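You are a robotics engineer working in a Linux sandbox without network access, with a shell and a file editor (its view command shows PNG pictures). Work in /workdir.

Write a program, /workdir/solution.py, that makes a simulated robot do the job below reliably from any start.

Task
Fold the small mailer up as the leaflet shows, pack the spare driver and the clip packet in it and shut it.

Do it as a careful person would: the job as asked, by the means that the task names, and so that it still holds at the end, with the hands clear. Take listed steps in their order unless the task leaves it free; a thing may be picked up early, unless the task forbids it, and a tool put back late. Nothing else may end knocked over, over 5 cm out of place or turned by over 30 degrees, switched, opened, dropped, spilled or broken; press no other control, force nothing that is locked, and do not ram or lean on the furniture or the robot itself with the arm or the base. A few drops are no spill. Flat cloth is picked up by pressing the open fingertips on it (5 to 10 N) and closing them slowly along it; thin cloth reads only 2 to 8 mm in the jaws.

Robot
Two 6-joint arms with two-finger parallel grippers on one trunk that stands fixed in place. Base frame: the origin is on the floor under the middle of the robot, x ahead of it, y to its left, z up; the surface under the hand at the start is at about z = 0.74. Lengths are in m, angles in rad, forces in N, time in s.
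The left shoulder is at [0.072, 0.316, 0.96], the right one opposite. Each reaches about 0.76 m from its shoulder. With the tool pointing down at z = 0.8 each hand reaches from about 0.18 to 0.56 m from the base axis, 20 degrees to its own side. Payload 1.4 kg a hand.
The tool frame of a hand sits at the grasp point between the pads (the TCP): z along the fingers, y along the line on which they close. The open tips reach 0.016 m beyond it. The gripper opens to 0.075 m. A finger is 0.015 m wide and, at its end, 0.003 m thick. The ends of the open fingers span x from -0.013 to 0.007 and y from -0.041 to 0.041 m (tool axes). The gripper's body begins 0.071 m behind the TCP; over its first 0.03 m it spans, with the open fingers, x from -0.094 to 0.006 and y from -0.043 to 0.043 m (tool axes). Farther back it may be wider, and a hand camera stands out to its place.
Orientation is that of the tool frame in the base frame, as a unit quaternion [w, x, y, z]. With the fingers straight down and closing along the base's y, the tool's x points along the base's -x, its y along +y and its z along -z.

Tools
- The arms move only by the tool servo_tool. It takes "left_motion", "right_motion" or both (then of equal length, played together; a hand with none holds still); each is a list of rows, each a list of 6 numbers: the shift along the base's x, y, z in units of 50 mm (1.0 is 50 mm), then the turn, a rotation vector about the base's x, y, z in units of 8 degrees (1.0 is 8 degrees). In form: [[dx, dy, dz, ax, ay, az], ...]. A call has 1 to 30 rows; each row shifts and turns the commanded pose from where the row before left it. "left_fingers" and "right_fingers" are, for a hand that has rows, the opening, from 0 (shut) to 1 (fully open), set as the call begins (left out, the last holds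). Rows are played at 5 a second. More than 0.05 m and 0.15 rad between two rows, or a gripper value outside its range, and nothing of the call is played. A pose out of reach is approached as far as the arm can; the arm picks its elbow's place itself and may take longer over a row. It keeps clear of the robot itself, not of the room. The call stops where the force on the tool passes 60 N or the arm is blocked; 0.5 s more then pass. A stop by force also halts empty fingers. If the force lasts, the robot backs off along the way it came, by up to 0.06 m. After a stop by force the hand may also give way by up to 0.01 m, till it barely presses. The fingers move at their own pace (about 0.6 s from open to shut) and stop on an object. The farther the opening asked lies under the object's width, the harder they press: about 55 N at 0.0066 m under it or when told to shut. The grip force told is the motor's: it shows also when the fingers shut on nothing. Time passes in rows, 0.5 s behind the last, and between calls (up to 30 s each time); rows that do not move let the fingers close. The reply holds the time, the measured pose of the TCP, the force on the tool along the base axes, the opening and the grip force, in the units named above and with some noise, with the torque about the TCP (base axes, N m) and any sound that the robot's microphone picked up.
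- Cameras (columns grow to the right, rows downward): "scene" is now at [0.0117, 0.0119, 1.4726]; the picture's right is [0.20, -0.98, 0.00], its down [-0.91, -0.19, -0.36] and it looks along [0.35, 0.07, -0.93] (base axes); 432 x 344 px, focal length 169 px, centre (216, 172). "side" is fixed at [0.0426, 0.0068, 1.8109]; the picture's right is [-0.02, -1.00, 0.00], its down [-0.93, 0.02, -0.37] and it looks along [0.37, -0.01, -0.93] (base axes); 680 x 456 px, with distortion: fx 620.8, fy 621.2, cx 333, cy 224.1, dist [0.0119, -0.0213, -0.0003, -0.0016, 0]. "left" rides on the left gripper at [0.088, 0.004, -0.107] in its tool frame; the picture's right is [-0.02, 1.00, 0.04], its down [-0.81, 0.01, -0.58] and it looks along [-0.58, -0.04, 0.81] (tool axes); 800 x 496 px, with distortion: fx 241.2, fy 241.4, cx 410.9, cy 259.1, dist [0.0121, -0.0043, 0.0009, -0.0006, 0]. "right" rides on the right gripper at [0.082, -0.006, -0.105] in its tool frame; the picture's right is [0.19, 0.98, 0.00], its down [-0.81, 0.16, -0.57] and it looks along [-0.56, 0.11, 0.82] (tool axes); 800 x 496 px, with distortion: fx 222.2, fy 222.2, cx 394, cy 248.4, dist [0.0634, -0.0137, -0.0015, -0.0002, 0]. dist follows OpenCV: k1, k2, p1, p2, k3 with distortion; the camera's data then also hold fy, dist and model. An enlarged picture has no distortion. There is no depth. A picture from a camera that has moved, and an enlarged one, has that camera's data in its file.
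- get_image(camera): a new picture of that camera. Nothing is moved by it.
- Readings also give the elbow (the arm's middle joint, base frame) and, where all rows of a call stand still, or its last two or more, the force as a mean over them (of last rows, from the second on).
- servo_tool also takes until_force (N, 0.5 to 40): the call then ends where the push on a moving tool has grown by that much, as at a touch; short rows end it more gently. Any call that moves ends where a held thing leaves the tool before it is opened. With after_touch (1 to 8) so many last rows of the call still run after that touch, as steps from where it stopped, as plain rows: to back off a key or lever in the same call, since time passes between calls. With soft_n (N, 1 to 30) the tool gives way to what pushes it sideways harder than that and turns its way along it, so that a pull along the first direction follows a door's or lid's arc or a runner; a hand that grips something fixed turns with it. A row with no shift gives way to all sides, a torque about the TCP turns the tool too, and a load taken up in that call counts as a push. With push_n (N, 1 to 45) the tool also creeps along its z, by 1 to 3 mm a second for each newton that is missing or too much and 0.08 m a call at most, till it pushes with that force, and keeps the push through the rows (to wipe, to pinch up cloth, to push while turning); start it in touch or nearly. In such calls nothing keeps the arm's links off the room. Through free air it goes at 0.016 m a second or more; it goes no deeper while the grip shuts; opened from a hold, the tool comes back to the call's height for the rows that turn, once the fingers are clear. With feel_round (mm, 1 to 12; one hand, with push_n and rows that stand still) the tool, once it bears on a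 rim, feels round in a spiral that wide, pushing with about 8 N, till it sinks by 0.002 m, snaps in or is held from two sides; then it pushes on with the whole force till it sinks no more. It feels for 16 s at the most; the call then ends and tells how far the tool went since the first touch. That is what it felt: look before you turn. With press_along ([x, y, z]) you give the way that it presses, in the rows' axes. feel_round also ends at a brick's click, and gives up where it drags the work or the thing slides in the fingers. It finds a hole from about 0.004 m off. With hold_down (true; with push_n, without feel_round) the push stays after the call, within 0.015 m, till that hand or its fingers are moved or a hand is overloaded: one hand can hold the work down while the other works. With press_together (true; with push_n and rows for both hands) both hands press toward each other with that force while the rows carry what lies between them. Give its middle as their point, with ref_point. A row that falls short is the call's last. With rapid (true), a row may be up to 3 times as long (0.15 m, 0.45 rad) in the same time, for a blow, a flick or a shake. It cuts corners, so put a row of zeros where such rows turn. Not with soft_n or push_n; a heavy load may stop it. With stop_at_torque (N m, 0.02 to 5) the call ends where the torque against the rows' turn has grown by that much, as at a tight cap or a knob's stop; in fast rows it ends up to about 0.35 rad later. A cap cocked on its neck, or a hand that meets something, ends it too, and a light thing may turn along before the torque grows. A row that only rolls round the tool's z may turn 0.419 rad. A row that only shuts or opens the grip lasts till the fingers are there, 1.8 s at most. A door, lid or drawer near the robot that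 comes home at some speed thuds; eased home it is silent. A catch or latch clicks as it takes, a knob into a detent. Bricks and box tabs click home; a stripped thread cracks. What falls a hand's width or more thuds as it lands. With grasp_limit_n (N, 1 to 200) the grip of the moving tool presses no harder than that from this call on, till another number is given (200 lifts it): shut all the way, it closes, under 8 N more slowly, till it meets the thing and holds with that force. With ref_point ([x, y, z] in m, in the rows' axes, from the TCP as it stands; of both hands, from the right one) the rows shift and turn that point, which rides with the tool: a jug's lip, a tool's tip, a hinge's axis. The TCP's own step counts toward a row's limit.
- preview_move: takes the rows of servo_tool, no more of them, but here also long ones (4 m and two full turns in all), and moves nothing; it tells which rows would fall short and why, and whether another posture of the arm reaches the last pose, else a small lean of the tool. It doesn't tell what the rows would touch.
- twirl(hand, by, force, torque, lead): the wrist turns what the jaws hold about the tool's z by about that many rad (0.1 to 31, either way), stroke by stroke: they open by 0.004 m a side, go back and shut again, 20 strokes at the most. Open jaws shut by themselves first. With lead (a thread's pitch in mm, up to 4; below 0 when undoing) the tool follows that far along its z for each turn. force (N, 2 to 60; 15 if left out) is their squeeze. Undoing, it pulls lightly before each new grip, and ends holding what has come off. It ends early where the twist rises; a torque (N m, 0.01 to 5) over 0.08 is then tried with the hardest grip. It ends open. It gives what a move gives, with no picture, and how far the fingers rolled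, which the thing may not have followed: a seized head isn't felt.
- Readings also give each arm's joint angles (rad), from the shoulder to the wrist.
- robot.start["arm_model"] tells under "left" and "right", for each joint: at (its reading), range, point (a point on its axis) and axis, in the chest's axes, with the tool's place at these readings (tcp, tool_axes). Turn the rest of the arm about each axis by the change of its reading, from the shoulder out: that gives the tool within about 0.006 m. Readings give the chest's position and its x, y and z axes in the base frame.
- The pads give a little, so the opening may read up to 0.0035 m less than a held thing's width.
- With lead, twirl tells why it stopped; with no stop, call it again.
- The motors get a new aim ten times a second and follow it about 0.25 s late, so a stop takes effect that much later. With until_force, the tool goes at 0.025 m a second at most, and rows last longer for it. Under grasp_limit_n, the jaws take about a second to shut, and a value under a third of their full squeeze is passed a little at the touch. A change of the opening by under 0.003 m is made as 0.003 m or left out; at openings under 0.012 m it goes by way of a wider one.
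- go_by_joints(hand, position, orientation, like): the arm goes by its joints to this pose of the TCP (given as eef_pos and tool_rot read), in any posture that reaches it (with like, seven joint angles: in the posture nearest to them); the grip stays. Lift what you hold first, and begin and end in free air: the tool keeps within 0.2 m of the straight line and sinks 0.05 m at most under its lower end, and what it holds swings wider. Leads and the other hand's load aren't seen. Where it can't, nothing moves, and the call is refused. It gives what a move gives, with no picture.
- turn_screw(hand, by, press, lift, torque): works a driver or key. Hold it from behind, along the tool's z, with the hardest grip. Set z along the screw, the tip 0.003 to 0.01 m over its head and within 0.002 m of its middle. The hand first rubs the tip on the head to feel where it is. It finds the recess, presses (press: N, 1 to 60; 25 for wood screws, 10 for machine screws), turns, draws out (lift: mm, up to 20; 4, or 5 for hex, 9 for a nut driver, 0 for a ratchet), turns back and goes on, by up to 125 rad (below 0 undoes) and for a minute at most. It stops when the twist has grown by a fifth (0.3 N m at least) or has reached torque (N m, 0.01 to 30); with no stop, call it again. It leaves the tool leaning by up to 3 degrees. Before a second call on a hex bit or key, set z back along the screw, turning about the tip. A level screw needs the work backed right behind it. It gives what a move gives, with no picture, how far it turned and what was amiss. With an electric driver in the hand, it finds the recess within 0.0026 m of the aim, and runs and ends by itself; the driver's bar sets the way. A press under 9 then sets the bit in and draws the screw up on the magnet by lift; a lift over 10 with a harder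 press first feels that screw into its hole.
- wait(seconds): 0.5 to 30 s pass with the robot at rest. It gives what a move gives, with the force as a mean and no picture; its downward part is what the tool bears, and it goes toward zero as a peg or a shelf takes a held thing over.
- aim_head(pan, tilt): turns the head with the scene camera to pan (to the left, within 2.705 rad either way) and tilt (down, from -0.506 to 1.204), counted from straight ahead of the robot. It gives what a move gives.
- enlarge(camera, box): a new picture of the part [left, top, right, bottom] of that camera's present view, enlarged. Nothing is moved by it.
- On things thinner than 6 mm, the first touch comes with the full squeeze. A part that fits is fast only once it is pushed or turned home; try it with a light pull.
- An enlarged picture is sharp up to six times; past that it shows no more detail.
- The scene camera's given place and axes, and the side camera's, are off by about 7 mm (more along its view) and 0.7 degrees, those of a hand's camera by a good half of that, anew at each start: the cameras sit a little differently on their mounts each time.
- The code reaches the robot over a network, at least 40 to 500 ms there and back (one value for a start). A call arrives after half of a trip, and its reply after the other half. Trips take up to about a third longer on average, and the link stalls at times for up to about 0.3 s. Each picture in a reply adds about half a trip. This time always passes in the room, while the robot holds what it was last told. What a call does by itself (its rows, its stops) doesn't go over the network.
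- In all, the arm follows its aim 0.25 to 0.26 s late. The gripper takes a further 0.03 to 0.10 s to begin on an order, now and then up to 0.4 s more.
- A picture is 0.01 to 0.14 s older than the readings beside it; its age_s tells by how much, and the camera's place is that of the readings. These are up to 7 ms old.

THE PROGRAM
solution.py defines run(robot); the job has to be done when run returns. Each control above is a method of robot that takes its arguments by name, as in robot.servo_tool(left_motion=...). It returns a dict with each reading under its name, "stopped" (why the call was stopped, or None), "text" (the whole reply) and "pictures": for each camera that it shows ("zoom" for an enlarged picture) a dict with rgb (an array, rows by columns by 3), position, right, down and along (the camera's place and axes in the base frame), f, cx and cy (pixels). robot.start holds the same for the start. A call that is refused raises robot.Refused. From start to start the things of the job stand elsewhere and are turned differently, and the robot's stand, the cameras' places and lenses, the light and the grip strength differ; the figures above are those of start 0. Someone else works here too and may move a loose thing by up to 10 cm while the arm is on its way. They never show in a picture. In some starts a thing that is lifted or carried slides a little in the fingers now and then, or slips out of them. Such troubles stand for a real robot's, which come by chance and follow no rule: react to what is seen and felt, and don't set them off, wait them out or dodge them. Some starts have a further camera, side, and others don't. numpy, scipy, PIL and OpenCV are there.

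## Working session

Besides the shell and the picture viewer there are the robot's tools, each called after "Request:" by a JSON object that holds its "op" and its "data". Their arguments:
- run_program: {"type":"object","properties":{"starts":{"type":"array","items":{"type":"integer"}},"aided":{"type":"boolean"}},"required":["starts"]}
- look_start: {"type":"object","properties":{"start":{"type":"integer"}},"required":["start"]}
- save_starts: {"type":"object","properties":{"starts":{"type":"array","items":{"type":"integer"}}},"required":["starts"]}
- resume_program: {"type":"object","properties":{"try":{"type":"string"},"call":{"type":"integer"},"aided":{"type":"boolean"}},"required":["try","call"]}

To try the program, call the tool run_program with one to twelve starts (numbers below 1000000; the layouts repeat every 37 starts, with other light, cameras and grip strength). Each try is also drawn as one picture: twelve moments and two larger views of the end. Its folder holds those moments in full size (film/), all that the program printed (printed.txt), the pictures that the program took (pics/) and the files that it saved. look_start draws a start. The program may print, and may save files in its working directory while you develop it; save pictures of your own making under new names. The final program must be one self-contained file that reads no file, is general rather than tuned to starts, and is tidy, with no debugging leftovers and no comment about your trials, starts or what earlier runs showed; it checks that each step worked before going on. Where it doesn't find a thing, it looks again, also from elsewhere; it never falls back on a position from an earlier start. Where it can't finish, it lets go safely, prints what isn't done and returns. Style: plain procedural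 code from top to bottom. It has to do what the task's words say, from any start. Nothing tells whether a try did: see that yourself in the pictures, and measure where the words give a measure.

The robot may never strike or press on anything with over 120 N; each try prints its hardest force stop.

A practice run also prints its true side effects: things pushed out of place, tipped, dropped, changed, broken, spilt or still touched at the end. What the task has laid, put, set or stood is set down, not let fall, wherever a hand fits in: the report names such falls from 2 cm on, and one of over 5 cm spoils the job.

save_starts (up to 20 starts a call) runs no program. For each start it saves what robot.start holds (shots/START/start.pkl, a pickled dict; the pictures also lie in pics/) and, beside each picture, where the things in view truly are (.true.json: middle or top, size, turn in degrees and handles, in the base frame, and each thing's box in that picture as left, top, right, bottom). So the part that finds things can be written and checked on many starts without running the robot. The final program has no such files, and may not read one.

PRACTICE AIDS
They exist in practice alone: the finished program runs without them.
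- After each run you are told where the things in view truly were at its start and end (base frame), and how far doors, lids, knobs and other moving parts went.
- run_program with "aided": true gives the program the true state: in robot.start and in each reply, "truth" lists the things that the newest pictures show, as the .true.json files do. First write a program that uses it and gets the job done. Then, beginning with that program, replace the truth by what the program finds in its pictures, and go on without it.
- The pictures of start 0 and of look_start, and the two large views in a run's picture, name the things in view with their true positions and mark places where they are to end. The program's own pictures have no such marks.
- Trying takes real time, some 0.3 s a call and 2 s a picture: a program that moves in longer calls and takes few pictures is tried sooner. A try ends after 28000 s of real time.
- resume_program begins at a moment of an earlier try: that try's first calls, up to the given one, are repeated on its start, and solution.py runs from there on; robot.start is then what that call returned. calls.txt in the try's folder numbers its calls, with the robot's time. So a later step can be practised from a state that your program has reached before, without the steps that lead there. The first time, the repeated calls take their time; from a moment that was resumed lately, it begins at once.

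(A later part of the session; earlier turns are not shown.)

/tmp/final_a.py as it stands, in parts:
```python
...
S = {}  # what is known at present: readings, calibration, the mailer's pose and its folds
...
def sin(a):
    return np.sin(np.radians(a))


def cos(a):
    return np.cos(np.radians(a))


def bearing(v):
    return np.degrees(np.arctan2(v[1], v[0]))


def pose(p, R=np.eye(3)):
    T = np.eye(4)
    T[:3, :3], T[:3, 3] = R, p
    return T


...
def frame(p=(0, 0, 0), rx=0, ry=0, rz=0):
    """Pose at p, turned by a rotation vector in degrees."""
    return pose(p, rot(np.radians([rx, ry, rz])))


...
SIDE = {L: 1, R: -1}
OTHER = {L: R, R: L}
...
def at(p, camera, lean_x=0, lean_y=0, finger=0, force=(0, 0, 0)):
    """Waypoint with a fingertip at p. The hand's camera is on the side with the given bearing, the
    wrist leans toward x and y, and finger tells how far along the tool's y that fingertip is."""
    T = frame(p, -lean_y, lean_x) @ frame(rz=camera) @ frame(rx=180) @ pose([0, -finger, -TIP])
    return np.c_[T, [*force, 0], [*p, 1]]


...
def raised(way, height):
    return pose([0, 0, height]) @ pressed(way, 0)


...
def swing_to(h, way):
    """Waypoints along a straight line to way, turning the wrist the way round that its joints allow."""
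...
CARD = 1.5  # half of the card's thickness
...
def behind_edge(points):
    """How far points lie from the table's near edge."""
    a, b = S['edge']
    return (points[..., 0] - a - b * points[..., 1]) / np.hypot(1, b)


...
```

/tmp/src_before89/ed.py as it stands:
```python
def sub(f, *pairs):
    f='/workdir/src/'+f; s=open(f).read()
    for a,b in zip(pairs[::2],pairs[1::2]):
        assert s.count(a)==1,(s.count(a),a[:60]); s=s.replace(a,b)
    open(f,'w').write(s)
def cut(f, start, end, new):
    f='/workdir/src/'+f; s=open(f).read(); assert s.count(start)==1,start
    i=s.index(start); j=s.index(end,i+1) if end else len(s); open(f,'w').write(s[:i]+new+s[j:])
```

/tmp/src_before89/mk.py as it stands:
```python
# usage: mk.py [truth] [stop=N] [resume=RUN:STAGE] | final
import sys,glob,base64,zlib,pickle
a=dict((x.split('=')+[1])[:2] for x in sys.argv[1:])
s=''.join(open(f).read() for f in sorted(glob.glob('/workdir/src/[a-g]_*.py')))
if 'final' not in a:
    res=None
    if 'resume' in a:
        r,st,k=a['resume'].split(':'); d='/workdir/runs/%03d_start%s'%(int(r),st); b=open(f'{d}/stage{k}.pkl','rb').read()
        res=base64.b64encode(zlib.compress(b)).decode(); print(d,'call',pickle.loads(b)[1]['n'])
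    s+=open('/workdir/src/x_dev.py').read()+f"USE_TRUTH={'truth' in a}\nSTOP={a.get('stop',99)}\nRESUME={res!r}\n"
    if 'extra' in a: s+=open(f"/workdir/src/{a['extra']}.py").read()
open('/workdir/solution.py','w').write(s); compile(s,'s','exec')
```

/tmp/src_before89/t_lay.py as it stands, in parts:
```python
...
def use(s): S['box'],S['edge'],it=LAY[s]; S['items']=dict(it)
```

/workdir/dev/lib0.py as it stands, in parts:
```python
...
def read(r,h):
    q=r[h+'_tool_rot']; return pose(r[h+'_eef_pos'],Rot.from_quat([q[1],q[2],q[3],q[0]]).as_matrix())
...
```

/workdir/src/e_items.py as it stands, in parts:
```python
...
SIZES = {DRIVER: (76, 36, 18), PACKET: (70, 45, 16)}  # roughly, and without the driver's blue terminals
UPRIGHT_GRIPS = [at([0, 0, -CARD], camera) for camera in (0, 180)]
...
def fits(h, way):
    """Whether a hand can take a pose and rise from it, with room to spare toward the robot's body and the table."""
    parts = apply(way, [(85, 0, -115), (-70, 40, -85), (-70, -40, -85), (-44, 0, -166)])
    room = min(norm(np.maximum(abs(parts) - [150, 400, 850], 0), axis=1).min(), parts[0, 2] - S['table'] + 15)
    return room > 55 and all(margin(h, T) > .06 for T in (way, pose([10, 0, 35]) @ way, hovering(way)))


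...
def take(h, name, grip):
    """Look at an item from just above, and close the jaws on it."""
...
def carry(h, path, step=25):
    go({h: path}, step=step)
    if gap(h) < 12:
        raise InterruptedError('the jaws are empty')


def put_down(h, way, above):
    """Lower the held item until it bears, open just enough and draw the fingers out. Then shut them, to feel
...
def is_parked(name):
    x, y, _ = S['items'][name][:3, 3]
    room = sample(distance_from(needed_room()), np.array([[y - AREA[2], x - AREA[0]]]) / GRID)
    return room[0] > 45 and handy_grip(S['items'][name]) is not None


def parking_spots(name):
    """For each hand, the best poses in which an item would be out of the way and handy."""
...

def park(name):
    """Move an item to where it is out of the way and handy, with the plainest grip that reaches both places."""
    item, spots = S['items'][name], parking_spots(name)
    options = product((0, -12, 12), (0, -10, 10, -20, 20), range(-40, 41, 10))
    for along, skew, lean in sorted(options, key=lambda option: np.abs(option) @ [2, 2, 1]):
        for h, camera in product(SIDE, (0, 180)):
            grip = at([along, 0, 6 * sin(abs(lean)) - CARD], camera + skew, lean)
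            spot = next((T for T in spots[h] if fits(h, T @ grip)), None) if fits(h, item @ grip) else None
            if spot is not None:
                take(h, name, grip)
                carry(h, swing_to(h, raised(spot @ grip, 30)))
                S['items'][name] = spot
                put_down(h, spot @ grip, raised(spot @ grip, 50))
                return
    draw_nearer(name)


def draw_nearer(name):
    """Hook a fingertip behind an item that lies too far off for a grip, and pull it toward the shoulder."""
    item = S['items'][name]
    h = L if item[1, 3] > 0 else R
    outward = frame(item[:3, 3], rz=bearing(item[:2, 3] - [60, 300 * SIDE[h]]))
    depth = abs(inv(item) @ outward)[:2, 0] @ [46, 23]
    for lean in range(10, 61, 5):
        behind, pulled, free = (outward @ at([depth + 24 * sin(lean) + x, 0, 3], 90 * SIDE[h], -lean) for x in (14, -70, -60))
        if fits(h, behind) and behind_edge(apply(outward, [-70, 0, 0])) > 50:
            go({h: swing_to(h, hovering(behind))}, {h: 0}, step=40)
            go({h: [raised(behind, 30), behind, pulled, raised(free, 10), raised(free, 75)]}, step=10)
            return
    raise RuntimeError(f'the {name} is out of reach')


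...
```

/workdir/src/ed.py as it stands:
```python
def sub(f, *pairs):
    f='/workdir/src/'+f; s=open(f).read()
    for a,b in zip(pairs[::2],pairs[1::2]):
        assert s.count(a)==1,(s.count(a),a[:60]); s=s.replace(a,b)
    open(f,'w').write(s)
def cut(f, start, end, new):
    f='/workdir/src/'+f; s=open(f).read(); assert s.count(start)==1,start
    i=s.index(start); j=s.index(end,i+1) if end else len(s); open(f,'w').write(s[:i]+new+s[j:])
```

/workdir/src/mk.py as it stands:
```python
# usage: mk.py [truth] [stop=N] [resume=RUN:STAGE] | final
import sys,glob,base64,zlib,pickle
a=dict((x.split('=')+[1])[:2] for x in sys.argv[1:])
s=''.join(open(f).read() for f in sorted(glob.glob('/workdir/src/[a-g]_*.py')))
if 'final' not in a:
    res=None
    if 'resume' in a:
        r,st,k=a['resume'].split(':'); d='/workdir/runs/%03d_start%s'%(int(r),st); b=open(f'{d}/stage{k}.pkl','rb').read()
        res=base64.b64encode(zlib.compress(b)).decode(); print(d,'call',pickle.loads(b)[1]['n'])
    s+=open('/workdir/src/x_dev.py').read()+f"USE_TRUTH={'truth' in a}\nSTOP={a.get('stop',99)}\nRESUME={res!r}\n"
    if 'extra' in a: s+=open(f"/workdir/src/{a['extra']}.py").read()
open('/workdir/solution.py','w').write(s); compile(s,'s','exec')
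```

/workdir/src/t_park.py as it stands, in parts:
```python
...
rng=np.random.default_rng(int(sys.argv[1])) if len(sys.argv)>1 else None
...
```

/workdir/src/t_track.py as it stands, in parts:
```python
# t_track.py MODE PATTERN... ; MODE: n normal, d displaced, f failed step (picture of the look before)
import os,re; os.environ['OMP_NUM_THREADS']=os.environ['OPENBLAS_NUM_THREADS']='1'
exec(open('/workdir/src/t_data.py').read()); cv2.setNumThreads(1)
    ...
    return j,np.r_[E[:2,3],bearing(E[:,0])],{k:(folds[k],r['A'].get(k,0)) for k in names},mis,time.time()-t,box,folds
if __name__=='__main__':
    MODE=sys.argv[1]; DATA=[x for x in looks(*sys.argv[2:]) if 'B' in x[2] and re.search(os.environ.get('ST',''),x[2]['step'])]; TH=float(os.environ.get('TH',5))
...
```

View /workdir/v/a.png

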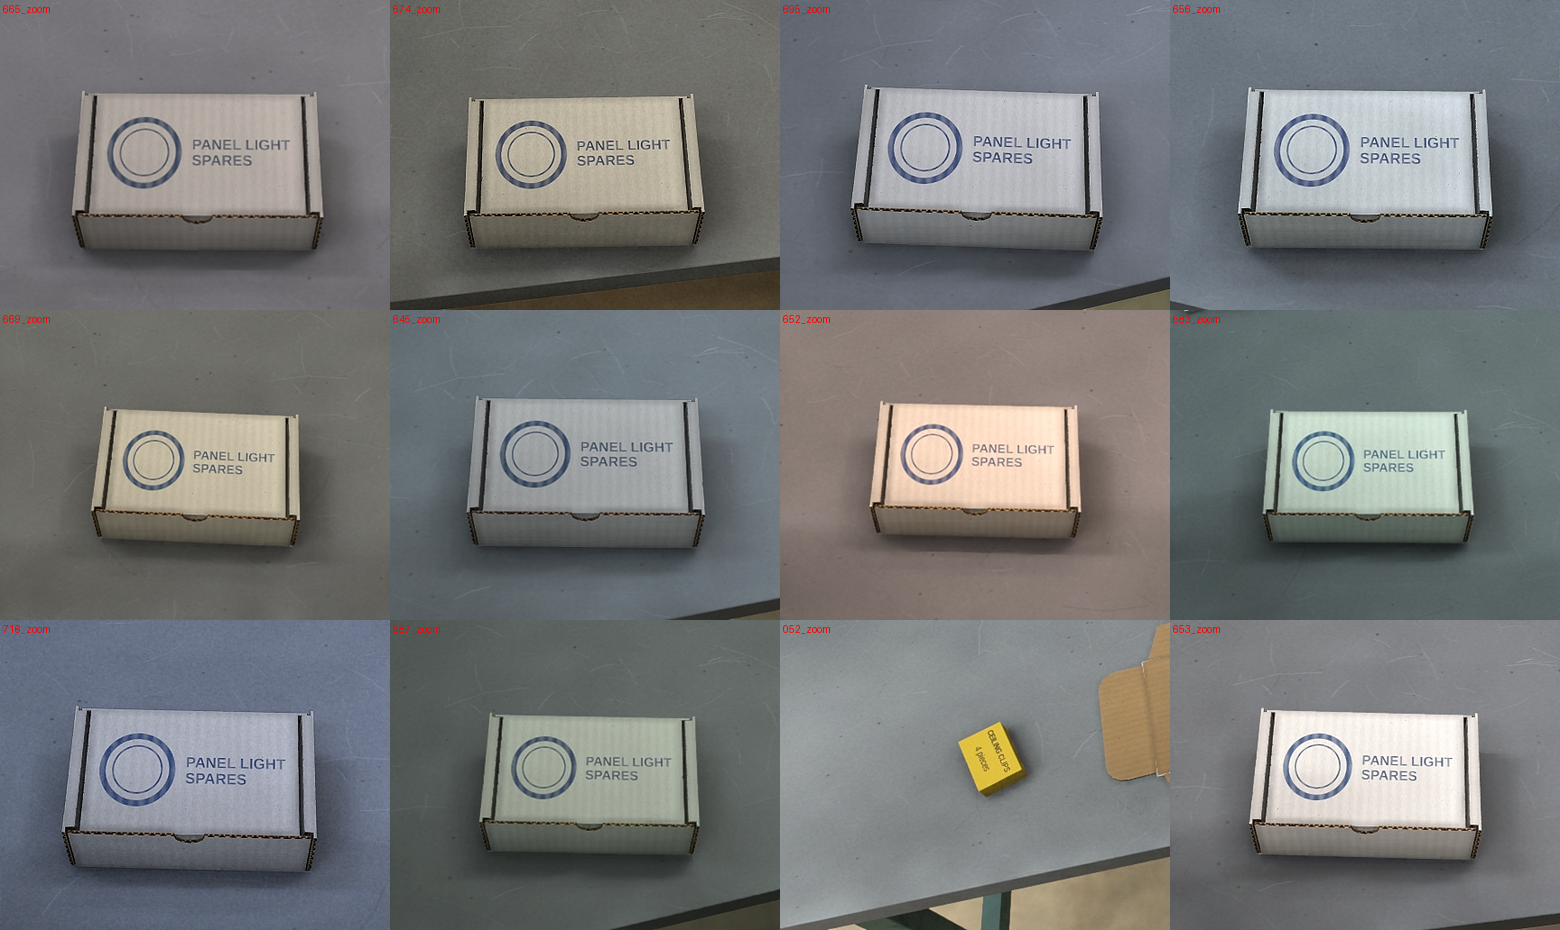

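View /workdir/runs/098_start210/film.png

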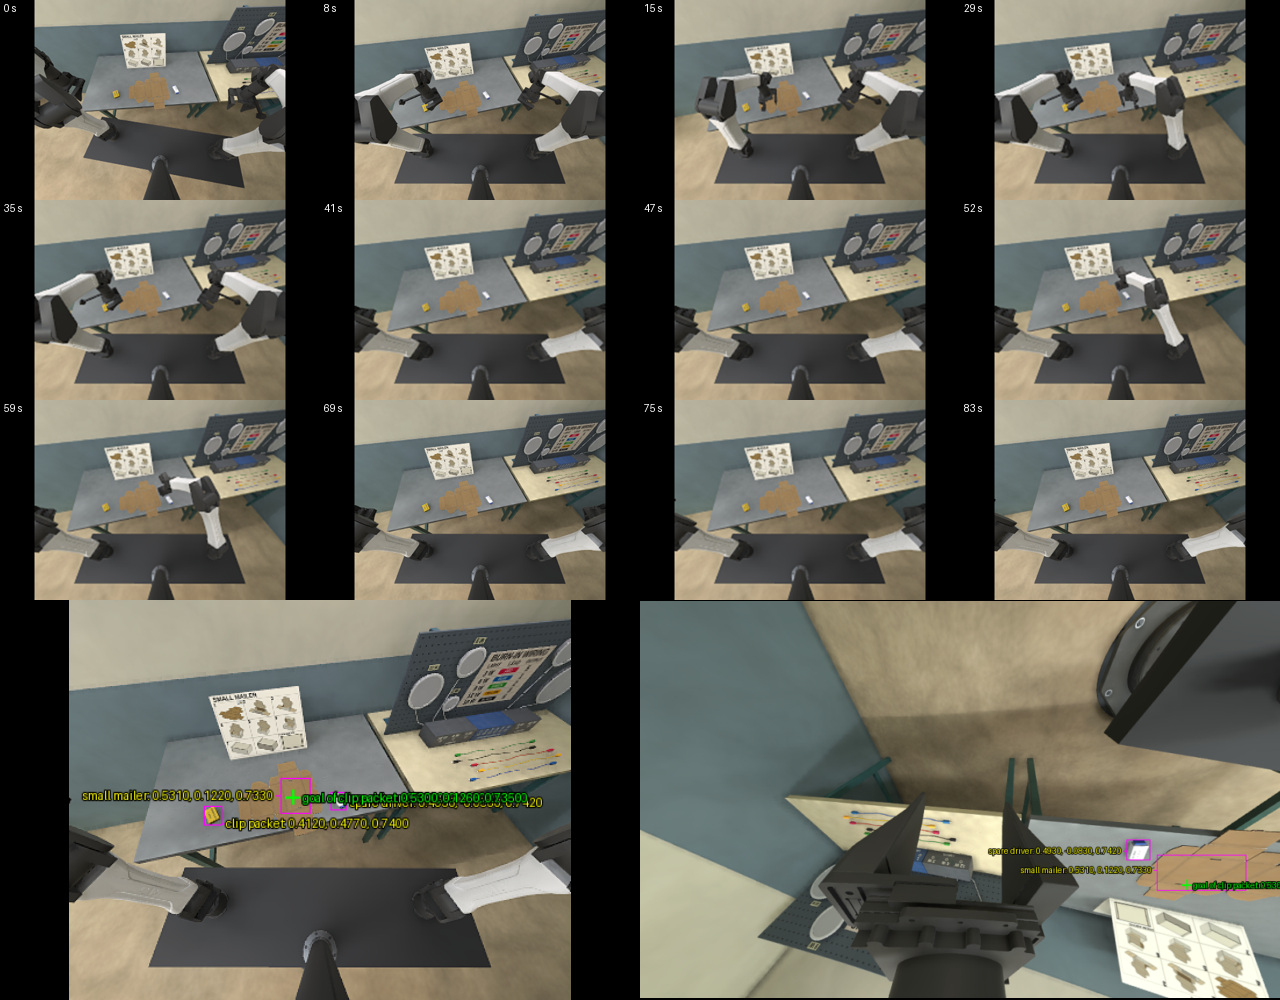

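```bash
cd /workdir; cat src/t_park.py src/t_lay.py; cat src/a_arm.py | sed -n '30,365p'
```

```text
exec(open('/workdir/src/t_lay.py').read()); import sys
END=pickle.load(open('/workdir/src/ends.pkl','rb')); END[24]=100; END[27]=-80
photo=colours_at=lambda *a:None
def table_mask(top):
    a,b=S['edge']; return abs(apply(inv(frame([a,0,741],rz=-np.degrees(np.arctan(b)))),map_points())[...,1]-END[s])<600
def take(h,name,grip): out.append(f'{h[0]}{np.degrees(np.arccos(-grip[2,2])):.0f}')
carry=put_down=swing_to=go=lambda *a,**k:0
shortfall=lambda *a:np.zeros(3)
perform=lambda f:f()
find_blank=clear_table=sight_closely=lambda:0
_cp=clasp_blank
def clasp_blank(poses):
    p=_cp(poses)
    if p[0]: S['box']=poses[-1]; out.append('s%.0f'%max(np.degrees(np.arcsin(w[:,2,0]*-1)).max() for w in p[0].values()))
    return p
_dn=draw_nearer
def draw_nearer(n):
    _dn(n); it=S['items'][n]; d=it[:3,3]-[60,300*np.sign(it[1,3]),it[2,3]]; S['items'][n]=pose(-70*d/norm(d))@it; out.append('HOOK')
rng=np.random.default_rng(int(sys.argv[1])) if len(sys.argv)>1 else None
for s in range(37):
    use(s); out=[s]
    if rng:
        for n in SIZES: a=rng.uniform(0,360); S['items'][n]=pose([80*cos(a),80*sin(a),0])@S['items'][n]
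    try:
        for n in list(SIZES)*4:
            if not is_parked(n): park(n)
        if not rng: place_blank()
    except RuntimeError as e: out.append(f'FAIL {e} {S["items"][n][:2,3]} {bearing(S["items"][n][:,0]):.0f} {apply(S["box"],MIDDLE)} {bearing(S["box"][:,0]):.0f}')
    if not rng or 'FAIL' in str(out) or 'HOOK' in out: print(*out,end=' | ')
# layouts cache: LAY[s] = (box, edge, items)
import glob,pickle,os,time
for f in sorted(glob.glob('/workdir/src/[a-g]_*.py')): exec(open(f).read())
np.set_printoptions(precision=1,suppress=True,linewidth=200)
if not os.path.exists('/workdir/src/lay.pkl'):
    src=open('/workdir/src/t_survey.py').read(); exec(src[:src.index('if __name__')]); LAY={}
    for s in range(37):
        st=load(s); T=truth_of(s); sc,S['box']=search_blank(S['scene'],range(0,360,4)); learn_colours(S['scene'],S['box'])
        LAY[s]=(S['box'],find_table_edge(),{n:frame([*(1000*np.array(T[n]['centre'][:2])),741],rz=T[n]['yaw']) for n in SIZES})
    pickle.dump(LAY,open('/workdir/src/lay.pkl','wb'))
LAY=pickle.load(open('/workdir/src/lay.pkl','rb'))
S.update(table=741,cal={h:CAL_MEAN for h in SIDE},flip=False,folds=dict.fromkeys(PANELS,0))
def use(s): S['box'],S['edge'],it=LAY[s]; S['items']=dict(it)
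    return np.degrees(np.arctan2(v[1], v[0]))


def pose(p, R=np.eye(3)):
    T = np.eye(4)
    T[:3, :3], T[:3, 3] = R, p
    return T


def rot(v):
    """Rotation matrix of a rotation vector in rad."""
    return cv2.Rodrigues(np.array(v, float))[0]


def rotvec(R):
    return Rotation.from_matrix(R).as_rotvec()


def frame(p=(0, 0, 0), rx=0, ry=0, rz=0):
    """Pose at p, turned by a rotation vector in degrees."""
    return pose(p, rot(np.radians([rx, ry, rz])))


def twist(x):
    return pose(x[:3], rot(x[3:]))


def apply(T, points):
    return np.asarray(points) @ T[:3, :3].T + T[:3, 3]


# ---------------------------------------------------------------- the arms

L, R = 'left', 'right'
SIDE = {L: 1, R: -1}
OTHER = {L: R, R: L}
TIP = 17.5  # from the TCP to the fingertips
WRIST = np.array([44, 0, 166.2])  # from the wrist to the TCP, in tool axes
LIMITS = np.array([[-2.58, 2.58], [-1.53, 2.05], [0.40, 3.05], [-1.53, 1.53], [-1.53, 1.53], [-2.05, 2.05]])
STIFFNESS = np.array([80, 80, 80, 10, 10, 10.])  # N m / rad, of the motors
FLEX = np.array([.001, .001, .0018, .0055, .0055, .0055])  # rad / N m, which the motors don't read
LEAD = 130  # the farthest that a command may lie from the hand, or the arm counts as blocked
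# An arm's calibration: 6 joint offsets, its mount's pose, 4 joints' sag, and its camera's pose.
CAL_MEAN = np.r_[np.zeros(12), FLEX[1:5], np.zeros(6)]
CAL_SPREAD = np.r_[[.012] * 3, [.035] * 3, [5] * 3, [.007] * 3, .001, .001, .003, .003, [4] * 3, [.006] * 3]


def chain(h, q):
    """The TCP's pose at joint angles q, with a point on each joint's axis and the axes."""
    shoulder = np.array([60, 300 * SIDE[h], 960.])
    turned = rot([0, 0, q[0]])
    out, across, up = turned.T
    forearm = q[1] + q[2] - .2402
    p1 = shoulder + 20 * out
    p2 = p1 + 264 * (np.sin(q[1]) * out + np.cos(q[1]) * up)
    p3 = p2 + 252.3 * (np.sin(forearm) * out + np.cos(forearm) * up)
    pitched = turned @ rot([0, q[1] + q[2] + q[3], 0])
    p4 = p3 + 74 * pitched[:, 2]
    tool = pitched @ rot([q[4], 0, 0]) @ rot([0, 0, q[5]])
    return (pose(p4 + tool @ WRIST, tool), np.array([shoulder, p1, p2, p3, p4, p4]),
            np.array([up, across, across, across, pitched[:, 0], tool[:, 2]]))


def joints(h, T):
    """The joint angles that bring the TCP to T."""
    w = apply(T, -WRIST) - [60, 300 * SIDE[h], 960]
    swing = np.arctan2(w[1], w[0])
    tool = rot([0, 0, -swing]) @ T[:3, :3]
    pitch = np.arctan2(tool[0, 2], tool[2, 2]) % (2 * np.pi)
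    r, z = np.hypot(w[0], w[1]) - 20 - 74 * np.sin(pitch), w[2] - 74 * np.cos(pitch)
    bend = np.arccos(np.clip((r * r + z * z - 264 ** 2 - 252.3 ** 2) / (2 * 264 * 252.3), -1, 1))
    lift = np.arctan2(r, z) - np.arctan2(252.3 * np.sin(bend), 264 + 252.3 * np.cos(bend))
    return np.array([swing, lift, bend + .2402, pitch - lift - bend - .2402,
                     -np.arcsin(np.clip(tool[1, 2], -1, 1)), np.arctan2(tool[1, 0], tool[1, 1])])


def margin(h, T):
    """How far, in rad, the joints stay from their limits at T."""
    q = joints(h, T)
    return min((q - LIMITS[:, 0]).min(), (LIMITS[:, 1] - q).min())


def posture(h, T):
    """The joint angles at T, and the torques of the arm's own weight on the joints."""
    q = joints(h, T)
    _, P, axes = chain(h, q)
    motor = P[4] + 40 * axes[5]
    middles = np.array([(P[1] + P[2]) / 2, (P[2] + P[3]) / 2, (P[3] + P[4]) / 2, motor, .7 * motor + .3 * T[:3, 3]])
    weights = 9.8 * np.array([1.3, 1, .45, .4, .6])
    torques = np.zeros(6)
    for j in range(1, 6):
        moment = weights[j - 1:] @ (middles[j - 1:] - P[j]) / 1000
        torques[j] = moment[0] * axes[j, 1] - moment[1] * axes[j, 0]
    return q, torques


def true_pose(h, q, torques, cal):
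    """Where the TCP truly is when the motors read q."""
    mount = pose([60, 300 * SIDE[h], 920])
    bent = q + cal[:6] + np.r_[0, cal[12:16], 0] * torques
    return mount @ twist(cal[6:12]) @ inv(mount) @ chain(h, bent)[0]


def reading(h):
    return pose(1000 * np.array(S['reply'][h + '_eef_pos']),
                Rotation.from_quat(np.roll(S['reply'][h + '_tool_rot'], -1)).as_matrix())


def hand_pose(h):
    """Where the TCP truly is now, with the arm bent by what it presses on."""
    q, torques = posture(h, reading(h))
    return true_pose(h, q - FLEX * STIFFNESS * (joints(h, S['cmd'][h]) - q), torques, S['cal'][h])


# ---------------------------------------------------------------- moving
# A waypoint is a 4 x 6 array: the TCP's pose, the force to exert and the point where it acts.

def at(p, camera, lean_x=0, lean_y=0, finger=0, force=(0, 0, 0)):
    """Waypoint with a fingertip at p. The hand's camera is on the side with the given bearing, the
    wrist leans toward x and y, and finger tells how far along the tool's y that fingertip is."""
    T = frame(p, -lean_y, lean_x) @ frame(rz=camera) @ frame(rx=180) @ pose([0, -finger, -TIP])
    return np.c_[T, [*force, 0], [*p, 1]]


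def loaded(way, force, point=None):
    """The same waypoint with another force."""
    return np.c_[way[:, :4], [*force, 0], way[:, 5] if point is None else [*point, 1]]


def pressed(way, force):
    return loaded(way, [0, 0, -force])


def raised(way, height):
    return pose([0, 0, height]) @ pressed(way, 0)


def drawn(way, distance):
    """The waypoint drawn back along the fingers."""
    return pose(-distance * way[:3, 2]) @ pressed(way, 0)


def mirrored(way):
    return np.diag([-1., 1, 1, 1]) @ way @ np.diag([1., -1, 1, 1, 1, 1])


def within_limits(h, T, point):
    """The joint angles for T, or, where the joints don't allow it, for T turned a little about the point."""
    def misses(q):
        change = chain(h, q)[0] @ inv(T)
        return np.r_[apply(change, point) - point, 20 * rotvec(change[:3, :3])]

    if margin(h, T) > 0:
        return joints(h, T)
    fit = least_squares(misses, np.clip(joints(h, T), *(LIMITS + [.01, -.01]).T), bounds=LIMITS.T, max_nfev=20)
    if norm(fit.fun) > 5:
        raise InterruptedError('a pose is out of reach')
    return fit.x


def command(h, way):
    """The pose to command so that the soft arm comes to the waypoint and exerts its force."""
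    T = goal = way[:, :4]
    for _ in range(3):
        q, torques = posture(h, T)
        T = chain(h, q)[0] @ inv(true_pose(h, q, torques, S['cal'][h])) @ goal
    point = apply(T @ inv(goal), way[:3, 5])
    q = within_limits(h, T, point)
    T, P, axes = chain(h, q)
    ahead = np.cross(axes, point - P) @ way[:3, 4] / 1000 * (1 / STIFFNESS + FLEX)
    lead = norm(chain(h, q + ahead)[0][:3, 3] - T[:3, 3])
    return chain(h, np.clip(q + ahead * LEAD / max(lead, LEAD), *LIMITS.T))[0]


def call(name, **args):
    reply = getattr(S['robot'], name)(**args)
    if 'left_eef_pos' in reply:
        S['reply'] = reply
    S['clicks'] += reply['text'].count('click')
    return reply


def play(goals, step, turn_step, still, args):
    """Send the rows that lead each hand through its commanded poses. Returns why it ended early, or ''."""
    rows = {h: [] for h in goals}
    for i in range(max(map(len, goals.values()))):
        shifts = {}
        for h, poses in goals.items():
            start, end = S['cmd'][h], poses[min(i, len(poses) - 1)]
            shifts[h] = np.r_[end[:3, 3] - start[:3, 3], np.degrees(rotvec(end[:3, :3] @ start[:3, :3].T))]
            S['cmd'][h] = end
        n = 1 + int(max(max(norm(d[:3]) / step, norm(d[3:]) / turn_step) for d in shifts.values()))
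        for h, d in shifts.items():
            rows[h] += [(d / n / [50, 50, 50, 8, 8, 8]).tolist()] * n
    rows = {h + '_motion': own + [[0] * 6] * still for h, own in rows.items()}
    for first in range(0, max(map(len, rows.values())), 30):
        reply = call('servo_tool', **{key: own[first:first + 30] for key, own in rows.items()}, **args)
        if reply['stopped'] or 'out of reach' in reply['text']:
            S['cmd'].update({h: reading(h) for h in (SIDE if reply['stopped'] else goals)})
            return reply['stopped'] or 'a pose is out of reach'
    return ''


def go(paths, jaws=None, grip=None, step=30, turn_step=7, still=0):
    """Move the hands through waypoints in the base frame. jaws holds openings, grip limits their force."""
    args = {h + '_fingers': min(gap / 75, 1) for h, gap in (jaws or {}).items()}
    if grip:
        args['grasp_limit_n'] = grip
    goals = {h: [command(h, way) for way in np.reshape(path, (-1, 4, 6))] for h, path in paths.items()}
    ends = {h: [goals[h][-1] if h in goals else S['cmd'][h]] for h in SIDE}
    for _ in range(3):
        why = play(goals, step, turn_step, still, args)
        if 'left the tool' not in why:
            break
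        goals = ends  # card that gives way in the jaws also ends a call, and both hands slacken
    if why:
        raise InterruptedError(why)


def who(role):
    return OTHER[role] if S['flip'] else role


def placed(path):
    """Waypoints given in the mailer's frame, in the base frame."""
    return S['box'] @ (mirrored(np.array(path)) if S['flip'] else np.array(path))


def act(role, path, jaws=None, other=None, **args):
    """Move one hand, and with other the second one too, through waypoints in the mailer's frame."""
    h = who(role)
    paths = {h: placed(path)} if other is None else {h: placed(path), OTHER[h]: placed(other)}
    go(paths, None if jaws is None else {h: jaws}, **args)


def act_both(path, jaws=None, **args):
    """Move the two hands as mirror images of each other."""
    go({who(L): placed(path), who(R): placed(mirrored(np.array(path)))},
       None if jaws is None else {L: jaws, R: jaws}, **args)


def shortfall(h, way):
    """By how much the fingertip has stayed short of a waypoint."""
    return way[:3, 5] - apply(hand_pose(h) @ inv(way[:, :4]), way[:3, 5])


def lag(role, way):
    """The shortfall from a waypoint in the mailer's frame."""
    return shortfall(who(role), placed(way)) @ S['box'][:3, :3] * [-1 if S['flip'] else 1, 1, 1]


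def gap(h):
    return 1000 * S['reply'][h + '_finger_gap']


def wait(seconds):
    call('wait', seconds=seconds)


def close_jaws(h, way, grip):
    """Shut the jaws with a limited force, and wait until they have stopped."""
    for _ in range(6):
        before = gap(h)
        go({h: way}, {h: 0}, grip=grip, still=3)
        if before - gap(h) < 1:
            return


def trim(h):
    """In free air the readings show what is being commanded; keep the own count in line with them."""
    error = inv(S['cmd'][h]) @ reading(h)
    if norm(error[:3, 3]) > 12 or norm(rotvec(error[:3, :3])) > .04:
        S['trims'][h] = 0
    S['trims'][h] = min(S['trims'][h] + 1, 8)
    S['cmd'][h] = S['cmd'][h] @ twist(np.r_[error[:3, 3], rotvec(error[:3, :3])] / S['trims'][h])


def swing_to(h, way):
    """Waypoints along a straight line to way, turning the wrist the way round that its joints allow."""
    start = hand_pose(h)
    q0, q1 = joints(h, start), joints(h, way)
    path = []
    for t in (1 / 3, 2 / 3):
        swung = chain(h, q0 * (1 - t) + q1 * t)[0]
        straight = pose(start[:3, 3] * (1 - t) + way[:3, 3] * t, swung[:3, :3])
        path.append((straight if margin(h, straight) > .05 else swung) @ inv(way[:, :4]) @ way)
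    return path + [way]


def approach(role, way, jaws):
    """Bring a hand through free air to a waypoint in the mailer's frame."""
    h = who(role)
    go({h: swing_to(h, placed(way))}, {h: jaws}, step=40)


def hold_down(role, way, force, run_up=110):
    """Set a fingertip on the card and keep pressing."""
    approach(role, drawn(way, run_up), jaws=0)
    act(role, drawn(way, 7))
    way = pose(lag(role, drawn(way, 7)) * [.7, .7, 0]) @ way
    act(role, [way, pressed(way, 3)], step=6)
    if lag(role, way)[2] > 6:
        raise InterruptedError('the finger has missed the card')
    act(role, [pressed(way, force * k / 3) for k in (1, 2, 3)], step=15)


def ease_off(role, way, force):
    """End what hold_down began and draw the hand back. The jaws part, lest card be caught between them."""
    act(role, [pressed(way, f) for f in (force * 2 / 3, force / 3, 3)], jaws=6, step=20)
    act(role, [pressed(way, -3), raised(drawn(way, 30), 10)], step=12)
    act(role, raised(drawn(way, 90), 10))


def stand_by(place=(330, 340, 170), camera=125):
    """Bring both hands, open, to their own sides, with their cameras toward the middle."""
    x, y, z = place
    go({h: swing_to(h, at([x, s * y, S['table'] + z], s * camera)) for h, s in SIDE.items()},
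       {L: 75, R: 75}, grip=200, step=40, still=1)
    for h in SIDE:
        trim(h)


def let_go():
    """Take the force off both hands, open them, draw them back, lift them over the lid and swing them aside."""
    jaws = {h: gap(h) + 25 if gap(h) > 1 else 6 for h in SIDE}
    for (back, lift, swing), h in product(((0, 0, 0), (80, 0, 0), (0, 1, 0), (0, 1, 1)), SIDE):
        q = joints(h, hand_pose(h) @ pose([0, 0, -back]))
        q[1] -= lift * np.clip((S['table'] + 300 - hand_pose(h)[2, 3]) / 450, 0, .6)
        q[0] -= swing * SIDE[h] * min(SIDE[h] * q[0], 0)
        T = chain(h, np.clip(q, *LIMITS.T))[0]
        try:
            go({h: np.c_[T, np.zeros(4), T[:, 3]]}, {h: jaws[h]}, grip=200, step=15 + 20 * swing, still=2)
        except (InterruptedError, S['robot'].Refused):
            continue
        if swing:
            trim(h)
```

```bash
cd /workdir; cat > /tmp/e.py <<'EOF'
exec(open('/workdir/src/ed.py').read())
cut('e_items.py','def park(name):','def draw_nearer(name):','''def handover_spots(name, h):
    """Poses between the arms, on the table or on the flat blank, in which this hand can take an item."""
    others = [item[:3, 3] for other, item in S['items'].items() if other != name]
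    places = [np.array([x, y * SIDE[h], S['table']]) for y, x in product((30, -10), range(340, 520, 30))]
    free = [p for p in places if behind_edge(p) > 60 and norm(p - others) > 115 and not S['folds']['back']]
    poses = (frame(p, rz=yaw) for p, yaw in product(free, range(0, 360, 30)))
    return [T for T in poses if any(fits(h, T @ grip) for grip in UPRIGHT_GRIPS)]


def move_item(name, spots):
    """Move an item to one of a hand's spots with the plainest grip that reaches both places, if there is one."""
    options = product((0, -12, 12), (0, -10, 10, -20, 20), range(-40, 41, 10))
    for along, skew, lean in sorted(options, key=lambda option: np.abs(option) @ [2, 2, 1]):
        for h, camera in product(spots, (0, 180)):
            grip = at([along, 0, 6 * sin(abs(lean)) - CARD], camera + skew, lean)
            spot = next((T for T in spots[h] if fits(h, T @ grip)), None) if fits(h, S['items'][name] @ grip) else None
            if spot is not None:
                take(h, name, grip)
                carry(h, swing_to(h, raised(spot @ grip, 30)))
                S['items'][name] = spot
                put_down(h, spot @ grip, raised(spot @ grip, 50))
                return True
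    return False


def park(name):
    """Put an item where it is out of the way and handy. Failing that, pass it to a hand that has room for it."""
    spots = parking_spots(name)
    if move_item(name, spots) or move_item(name, {OTHER[h]: handover_spots(name, h) for h in SIDE if spots[h]}):
        return
    draw_nearer(name)


''')
EOF
python3 /tmp/e.py; grep -n "def draw_nearer" -B3 src/e_items.py; cat > src/t_park2.py <<'EOF'
# random item poses in all layouts: t_park2.py SEED0 SEED1
import os; os.environ['OMP_NUM_THREADS']=os.environ['OPENBLAS_NUM_THREADS']='1'
src=open('/workdir/src/t_park.py').read(); exec(src[:src.index('rng=np.random')]); cv2.setNumThreads(1)
from multiprocessing import Pool
def one(a):
    global s,out
    seed,s=a; rng=np.random.default_rng([seed,s]); use(s); out=[]
    for n in SIZES:
        base=S['items'][n]
        while True:
            a=rng.uniform(0,360); r=rng.choice([0,60,100]); S['items'][n]=pose([r*cos(a),r*sin(a),0])@base@frame(rz=rng.uniform(0,360))
            if behind_edge(S['items'][n][:3,3])>40: break
    st={n:(T[:2,3].round(),round(bearing(T[:,0]))) for n,T in S['items'].items()}
    try:
        for n in list(SIZES)*6:
            if not is_parked(n): out.append(n[0].upper()); park(n)
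        if not all(map(is_parked,SIZES)): out.append('FAIL loop')
    except RuntimeError as e: out.append(f'FAIL {e} {S["items"][n][:2,3]} {st[n]} edge {np.array(S["edge"])}')
    return seed,s,out
if __name__=='__main__':
    R_=Pool(2).map(one,list(product(range(int(sys.argv[1]),int(sys.argv[2])),range(37))),1)
    for seed,s,out in R_:
        if 'FAIL' in str(out) or len(out)>6: print(seed,s,*out)
    print(len(R_),np.bincount([len(o[2])//2 for o in R_]))
EOF
time python3 src/t_park2.py 0 4
```

```text
195-    draw_nearer(name)
196-
197-
198:def draw_nearer(name):
0 18 S FAIL the spare driver is out of reach [686.   51.4] (array([686.,  51.]), 133) edge [292.    0.3]
1 36 S l0 C HOOK C HOOK C r0
148 [ 4 81 60  2  1]
real	1m33.756s
user	3m0.624s
sys	0m3.319s
```

```bash
cd /workdir; python3 src/mk.py; cat dev/b.sh
```

```text
# b.sh RUN START...: only what is unusual (repeats, cuts, big moves, tracker errors)
cd /workdir; r=$1; shift; for s in "$@"; do python3 - runs/$(printf %03d $r)_start$s/log.txt $s <<'P'
import sys,re
out=[]; L=open(sys.argv[1]).read().split('\n'); drags=sum(l.startswith('- drag') for l in L); last=None
for l in L:
    l=re.sub(r' [LR](top=81|inner=98)\S*','',l); w=l.split()
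    if l.startswith('- edge'): out.append('e'+','.join(w[2:]))
    if l.startswith('= '):
        mv=[abs(int(x)) for x in re.search(r'moved\(([^)]*)',l)[1].split()]; err=re.search(r'err \[([^]]*)',l)
        bad=[m[0] for m in re.finditer(r'(\w+)=(-?\d+)/(-?\d+)',l) if abs(int(m[2])-int(m[3]))>6 and int(m[3])>=0 and m[1][1:] not in('top','inner','wing','uck')]
        last=re.sub(r'err \[[^]]*\] tilt \S+ |moved\(-?[0-4] -?[0-4] -?[0-2]\) ?','',l[2:])
        if max(mv[:2])>12 or mv[2]>5 or bad or 'views' in l or err and max(abs(float(x)) for x in err[1].split())>2.5: out.append(l[2:]); last=None
    if l.startswith('> ') and w[-1] in '123' and len(w)>3 and w[2]!='<lambda>': out+= [f'AGAIN({last or w[2]})']
    if l.startswith('> ') and w[2] in('regrip_side','press_lid','push_mailer'): out.append(l[2:])
    if l.startswith('!') and not re.search(r'let_go\+|heard: click|held thing left|wait\+1',l): out.append(re.sub(r'^! (TEXT )?|; the commanded.*|approached as far.*','',l)[:90])
    if l.startswith('# end') or 'Error' in l: out.append((last or '')+' '+l)
print(f'[{sys.argv[2]}] {drags} strokes;','|'.join(out))
P
done
```

Request:
{"op": "run_program", "data": {"starts": [210,212,213,214,221,228,229,230,232,233,235,236], "aided": true}}

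```text
start 210: the program ran to its end; ended at 1316 s after 600 calls; force stops 0; side effects: none; picture: runs/099_start210/film.png
truly, at the start (base frame, m): small mailer middle [0.531, 0.122, 0.733], turned 17.0 degrees; spare driver middle [0.545, -0.057, 0.742], turned -150.0 degrees; small mailer inside top [0.53, 0.126, 0.735], turned 17.0 degrees; clip packet middle [0.412, 0.477, 0.74], turned -145.0 degrees; small mailer tuck flap middle [0.461, 0.346, 0.733], turned to -0.0 degrees (shut 90.0, open 0.0); small mailer left lid wing middle [0.39, 0.245, 0.733], turned to 0.0 degrees (shut 90.0, open 0.0)
truly, at the end (base frame, m): small mailer middle [0.46, 0.006, 0.733], turned -93.0 degrees; spare driver middle [0.475, 0.0, 0.745], turned -93.0 degrees; small mailer inside top [0.464, 0.006, 0.735], turned -93.0 degrees; clip packet middle [0.473, 0.001, 0.762], turned 87.0 degrees; small mailer left wall top middle [0.464, 0.091, 0.792], turned to 83.9 degrees (shut 90.0, open 0.0); small mailer right wall top middle [0.455, -0.079, 0.791], turned to 94.3 degrees (shut 90.0, open 0.0); small mailer left front ear middle [0.435, 0.093, 0.761], turned to 89.4 degrees (shut 90.0, open 0.0); small mailer right front ear middle [0.426, -0.077, 0.761], turned to 89.4 degrees (shut 90.0, open 0.0); small mailer right outer wall middle [0.455, -0.082, 0.763], turned to 89.5 degrees (shut 90.0, open 0.0); small mailer left outer wall middle [0.464, 0.095, 0.763], turned to 89.5 degrees (shut 90.0, open 0.0); small mailer left inner wall middle [0.464, 0.088, 0.764], turned to 95.4 degrees (shut 90.0, open 0.0); small mailer right inner wall middle [0.456, -0.075, 0.763], turned to 84.9 degrees (shut 90.0, open 0.0); small mailer left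 lid wing middle [0.465, 0.084, 0.768], turned to 89.0 degrees (shut 90.0, open 0.0); small mailer right lid wing middle [0.457, -0.07, 0.768], turned to 92.4 degrees (shut 90.0, open 0.0); small mailer right back ear middle [0.484, -0.08, 0.76], turned to 89.5 degrees (shut 90.0, open 0.0); small mailer left back ear middle [0.492, 0.09, 0.76], turned to 89.5 degrees (shut 90.0, open 0.0)
truly, parts that move: small mailer tuck flap turns from 90 (shut) to 0 (open) degrees: -0 at the start, -0 to 126.7 on the way, 88.1 at the end; small mailer left lid wing turns from 90 (shut) to 0 (open) degrees: 0 at the start, -2.7 to 172 on the way, 89 at the end; small mailer lid turns from 90 (shut) to 0 (open) degrees: -0 at the start, -4.1 to 91.4 on the way, 91.4 at the end; small mailer left back ear turns from 90 (shut) to 0 (open) degrees: 0 at the start, -72.8 to 149.6 on the way, 89.5 at the end; small mailer back wall turns from 90 (shut) to 0 (open) degrees: -0 at the start, -0 to 159.9 on the way, 91.2 at the end; small mailer right lid wing turns from 90 (shut) to 0 (open) degrees: 0 at the start, -1.6 to 172 on the way, 92.4 at the end; small mailer left outer wall turns from 90 (shut) to 0 (open) degrees: -0 at the start, -1.1 to 90.4 on the way, 89.5 at the end; small mailer left wall top turns from 90 (shut) to 0 (open) degrees: -0 at the start, -0 to 98.8 on the way, 83.9 at the end

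start 212: the program ran to its end; ended at 1329 s after 654 calls; force stops 0; side effects: none; picture: runs/099_start212/film.png
truly, at the start (base frame, m): small mailer middle [0.47, -0.133, 0.747], turned 60.0 degrees; spare driver middle [0.411, 0.245, 0.754], turned -112.0 degrees; small mailer inside top [0.466, -0.131, 0.749], turned 60.0 degrees; clip packet middle [0.311, -0.319, 0.754], turned 124.0 degrees; small mailer left inner wall middle [0.38, -0.29, 0.747], turned to -0.0 degrees (shut 90.0, open 0.0); small mailer left wall top middle [0.395, -0.263, 0.747], turned to -0.0 degrees (shut 90.0, open 0.0); small mailer left outer wall middle [0.411, -0.235, 0.747], turned to -0.0 degrees (shut 90.0, open 0.0); small mailer right lid wing middle [0.38, 0.032, 0.747], turned to 0.0 degrees (shut 90.0, open 0.0); small mailer left back ear middle [0.348, -0.187, 0.747], turned to 0.0 degrees (shut 90.0, open 0.0); small mailer tuck flap middle [0.266, -0.016, 0.747], turned to -0.0 degrees (shut 90.0, open 0.0); small mailer left front ear middle [0.485, -0.265, 0.747], turned to -0.0 degrees (shut 90.0, open 0.0); small mailer lid middle [0.331, -0.053, 0.747], turned to -0.0 degrees (shut 90.0, open 0.0); small mailer right back ear middle [0.454, 0.0, 0.747], turned to 0.0 degrees (shut 90.0, open 0.0); small mailer left lid wing middle [0.282, -0.138, 0.747], turned to 0.0 degrees (shut 90.0, open 0.0); small mailer back wall middle [0.4, -0.093, 0.747], turned to -0.0 degrees (shut 90.0, open 0.0); small mailer front wall middle [0.539, -0.172, 0.747], turned to 0.0 degrees (shut 90.0, open 0.0)
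truly, at the end (base frame, m): small mailer middle [0.415, -0.001, 0.747], turned -92.0 degrees; spare driver middle [0.428, -0.002, 0.757], turned 88.0 degrees; clip packet middle [0.427, -0.002, 0.773], turned 90.0 degrees; small mailer right wall top middle [0.412, -0.087, 0.806], turned to 83.3 degrees (shut 90.0, open 0.0); small mailer left wall top middle [0.419, 0.084, 0.806], turned to 80.4 degrees (shut 90.0, open 0.0); small mailer right front ear middle [0.383, -0.085, 0.775], turned to 89.4 degrees (shut 90.0, open 0.0); small mailer right outer wall middle [0.412, -0.09, 0.776], turned to 89.6 degrees (shut 90.0, open 0.0); small mailer left front ear middle [0.389, 0.085, 0.775], turned to 89.4 degrees (shut 90.0, open 0.0); small mailer left outer wall middle [0.419, 0.087, 0.776], turned to 89.6 degrees (shut 90.0, open 0.0); small mailer right inner wall middle [0.413, -0.083, 0.778], turned to 95.9 degrees (shut 90.0, open 0.0); small mailer right lid wing middle [0.414, -0.079, 0.782], turned to 89.0 degrees (shut 90.0, open 0.0); small mailer left inner wall middle [0.418, 0.08, 0.778], turned to 98.8 degrees (shut 90.0, open 0.0); small mailer left lid wing middle [0.419, 0.076, 0.782], turned to 89.0 degrees (shut 90.0, open 0.0); small mailer left back ear middle [0.447, 0.083, 0.774], turned to 89.5 degrees (shut 90.0, open 0.0); small mailer lid middle [0.416, -0.001, 0.803], turned to 91.4 degrees (shut 90.0, open 0.0); small mailer front wall middle [0.364, 0.0, 0.776], turned to 89.2 degrees (shut 90.0, open 0.0)
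truly, parts that move: small mailer left inner wall turns from 90 (shut) to 0 (open) degrees: -0 at the start, -1.2 to 110 on the way, 98.8 at the end; small mailer left wall top turns from 90 (shut) to 0 (open) degrees: -0 at the start, -0 to 99.3 on the way, 80.4 at the end; small mailer left outer wall turns from 90 (shut) to 0 (open) degrees: -0 at the start, -0.1 to 90.4 on the way, 89.6 at the end; small mailer right lid wing turns from 90 (shut) to 0 (open) degrees: 0 at the start, -1.7 to 172 on the way, 89 at the end; small mailer left back ear turns from 90 (shut) to 0 (open) degrees: 0 at the start, -70 to 149.9 on the way, 89.5 at the end; small mailer tuck flap turns from 90 (shut) to 0 (open) degrees: -0 at the start, -0 to 125.5 on the way, 88.1 at the end; small mailer left front ear turns from 90 (shut) to 0 (open) degrees: -0 at the start, -54.8 to 154.8 on the way, 89.4 at the end; small mailer lid turns from 90 (shut) to 0 (open) degrees: -0 at the start, -8.7 to 91.5 on the way, 91.4 at the end

start 213: the program ran to its end; ended at 1228 s after 626 calls; force stops 0; side effects: none; picture: runs/099_start213/film.png
truly, at the start (base frame, m): small mailer middle [0.394, -0.126, 0.742], turned -129.0 degrees; spare driver middle [0.479, 0.165, 0.749], turned 175.0 degrees; small mailer inside top [0.397, -0.128, 0.743], turned -129.0 degrees; clip packet middle [0.327, -0.348, 0.748], turned -76.0 degrees; small mailer right outer wall middle [0.319, -0.217, 0.742], turned to -0.0 degrees (shut 90.0, open 0.0); small mailer right wall top middle [0.299, -0.242, 0.742], turned to -0.0 degrees (shut 90.0, open 0.0); small mailer right inner wall middle [0.279, -0.266, 0.742], turned to -0.0 degrees (shut 90.0, open 0.0); small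 mailer right back ear middle [0.387, -0.259, 0.742], turned to 0.0 degrees (shut 90.0, open 0.0); small mailer right front ear middle [0.264, -0.159, 0.742], turned to -0.0 degrees (shut 90.0, open 0.0); small mailer back wall middle [0.456, -0.177, 0.742], turned to -0.0 degrees (shut 90.0, open 0.0); small mailer right lid wing middle [0.455, -0.303, 0.742], turned to 0.0 degrees (shut 90.0, open 0.0); small mailer front wall middle [0.332, -0.075, 0.742], turned to 0.0 degrees (shut 90.0, open 0.0); small mailer lid middle [0.517, -0.227, 0.742], turned to -0.0 degrees (shut 90.0, open 0.0); small mailer left front ear middle [0.4, 0.007, 0.742], turned to -0.0 degrees (shut 90.0, open 0.0); small mailer left back ear middle [0.523, -0.093, 0.742], turned to 0.0 degrees (shut 90.0, open 0.0); small mailer left outer wall middle [0.468, -0.035, 0.742], turned to -0.0 degrees (shut 90.0, open 0.0)
truly, at the end (base frame, m): small mailer middle [0.415, 0.005, 0.742], turned -90.0 degrees; spare driver middle [0.43, 0.0, 0.752], turned -91.0 degrees; small mailer inside top [0.419, 0.005, 0.743], turned -90.0 degrees; clip packet middle [0.426, 0.008, 0.768], turned -89.0 degrees; small mailer right wall top middle [0.415, -0.08, 0.8], turned to 83.2 degrees (shut 90.0, open 0.0); small mailer left wall top middle [0.415, 0.09, 0.8], turned to 81.4 degrees (shut 90.0, open 0.0); small mailer right front ear middle [0.386, -0.08, 0.77], turned to 89.4 degrees (shut 90.0, open 0.0); small mailer left front ear middle [0.385, 0.09, 0.77], turned to 89.4 degrees (shut 90.0, open 0.0); small mailer right outer wall middle [0.415, -0.083, 0.771], turned to 89.6 degrees (shut 90.0, open 0.0); small mailer left outer wall middle [0.415, 0.094, 0.771], turned to 89.6 degrees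 (shut 90.0, open 0.0); small mailer right inner wall middle [0.415, -0.076, 0.773], turned to 96.0 degrees (shut 90.0, open 0.0); small mailer right lid wing middle [0.416, -0.072, 0.776], turned to 90.5 degrees (shut 90.0, open 0.0); small mailer left inner wall middle [0.415, 0.087, 0.773], turned to 97.8 degrees (shut 90.0, open 0.0); small mailer left lid wing middle [0.416, 0.083, 0.776], turned to 89.0 degrees (shut 90.0, open 0.0); small mailer right back ear middle [0.444, -0.08, 0.769], turned to 89.5 degrees (shut 90.0, open 0.0); small mailer left back ear middle [0.443, 0.09, 0.769], turned to 89.5 degrees (shut 90.0, open 0.0)
truly, parts that move: small mailer right outer wall turns from 90 (shut) to 0 (open) degrees: -0 at the start, -0.1 to 90.5 on the way, 89.6 at the end; small mailer right wall top turns from 90 (shut) to 0 (open) degrees: -0 at the start, -0 to 98.6 on the way, 83.2 at the end; small mailer right inner wall turns from 90 (shut) to 0 (open) degrees: -0 at the start, -0.2 to 113.3 on the way, 96 at the end; small mailer right back ear turns from 90 (shut) to 0 (open) degrees: 0 at the start, -44.1 to 150.2 on the way, 89.5 at the end; small mailer right front ear turns from 90 (shut) to 0 (open) degrees: -0 at the start, -55.4 to 154.5 on the way, 89.4 at the end; small mailer back wall turns from 90 (shut) to 0 (open) degrees: -0 at the start, -0 to 152.5 on the way, 91.3 at the end; small mailer right lid wing turns from 90 (shut) to 0 (open) degrees: 0 at the start, -1 to 172 on the way, 90.5 at the end; small mailer front wall turns from 90 (shut) to 0 (open) degrees: 0 at the start, -0.1 to 153.9 on the way, 89.2 at the end

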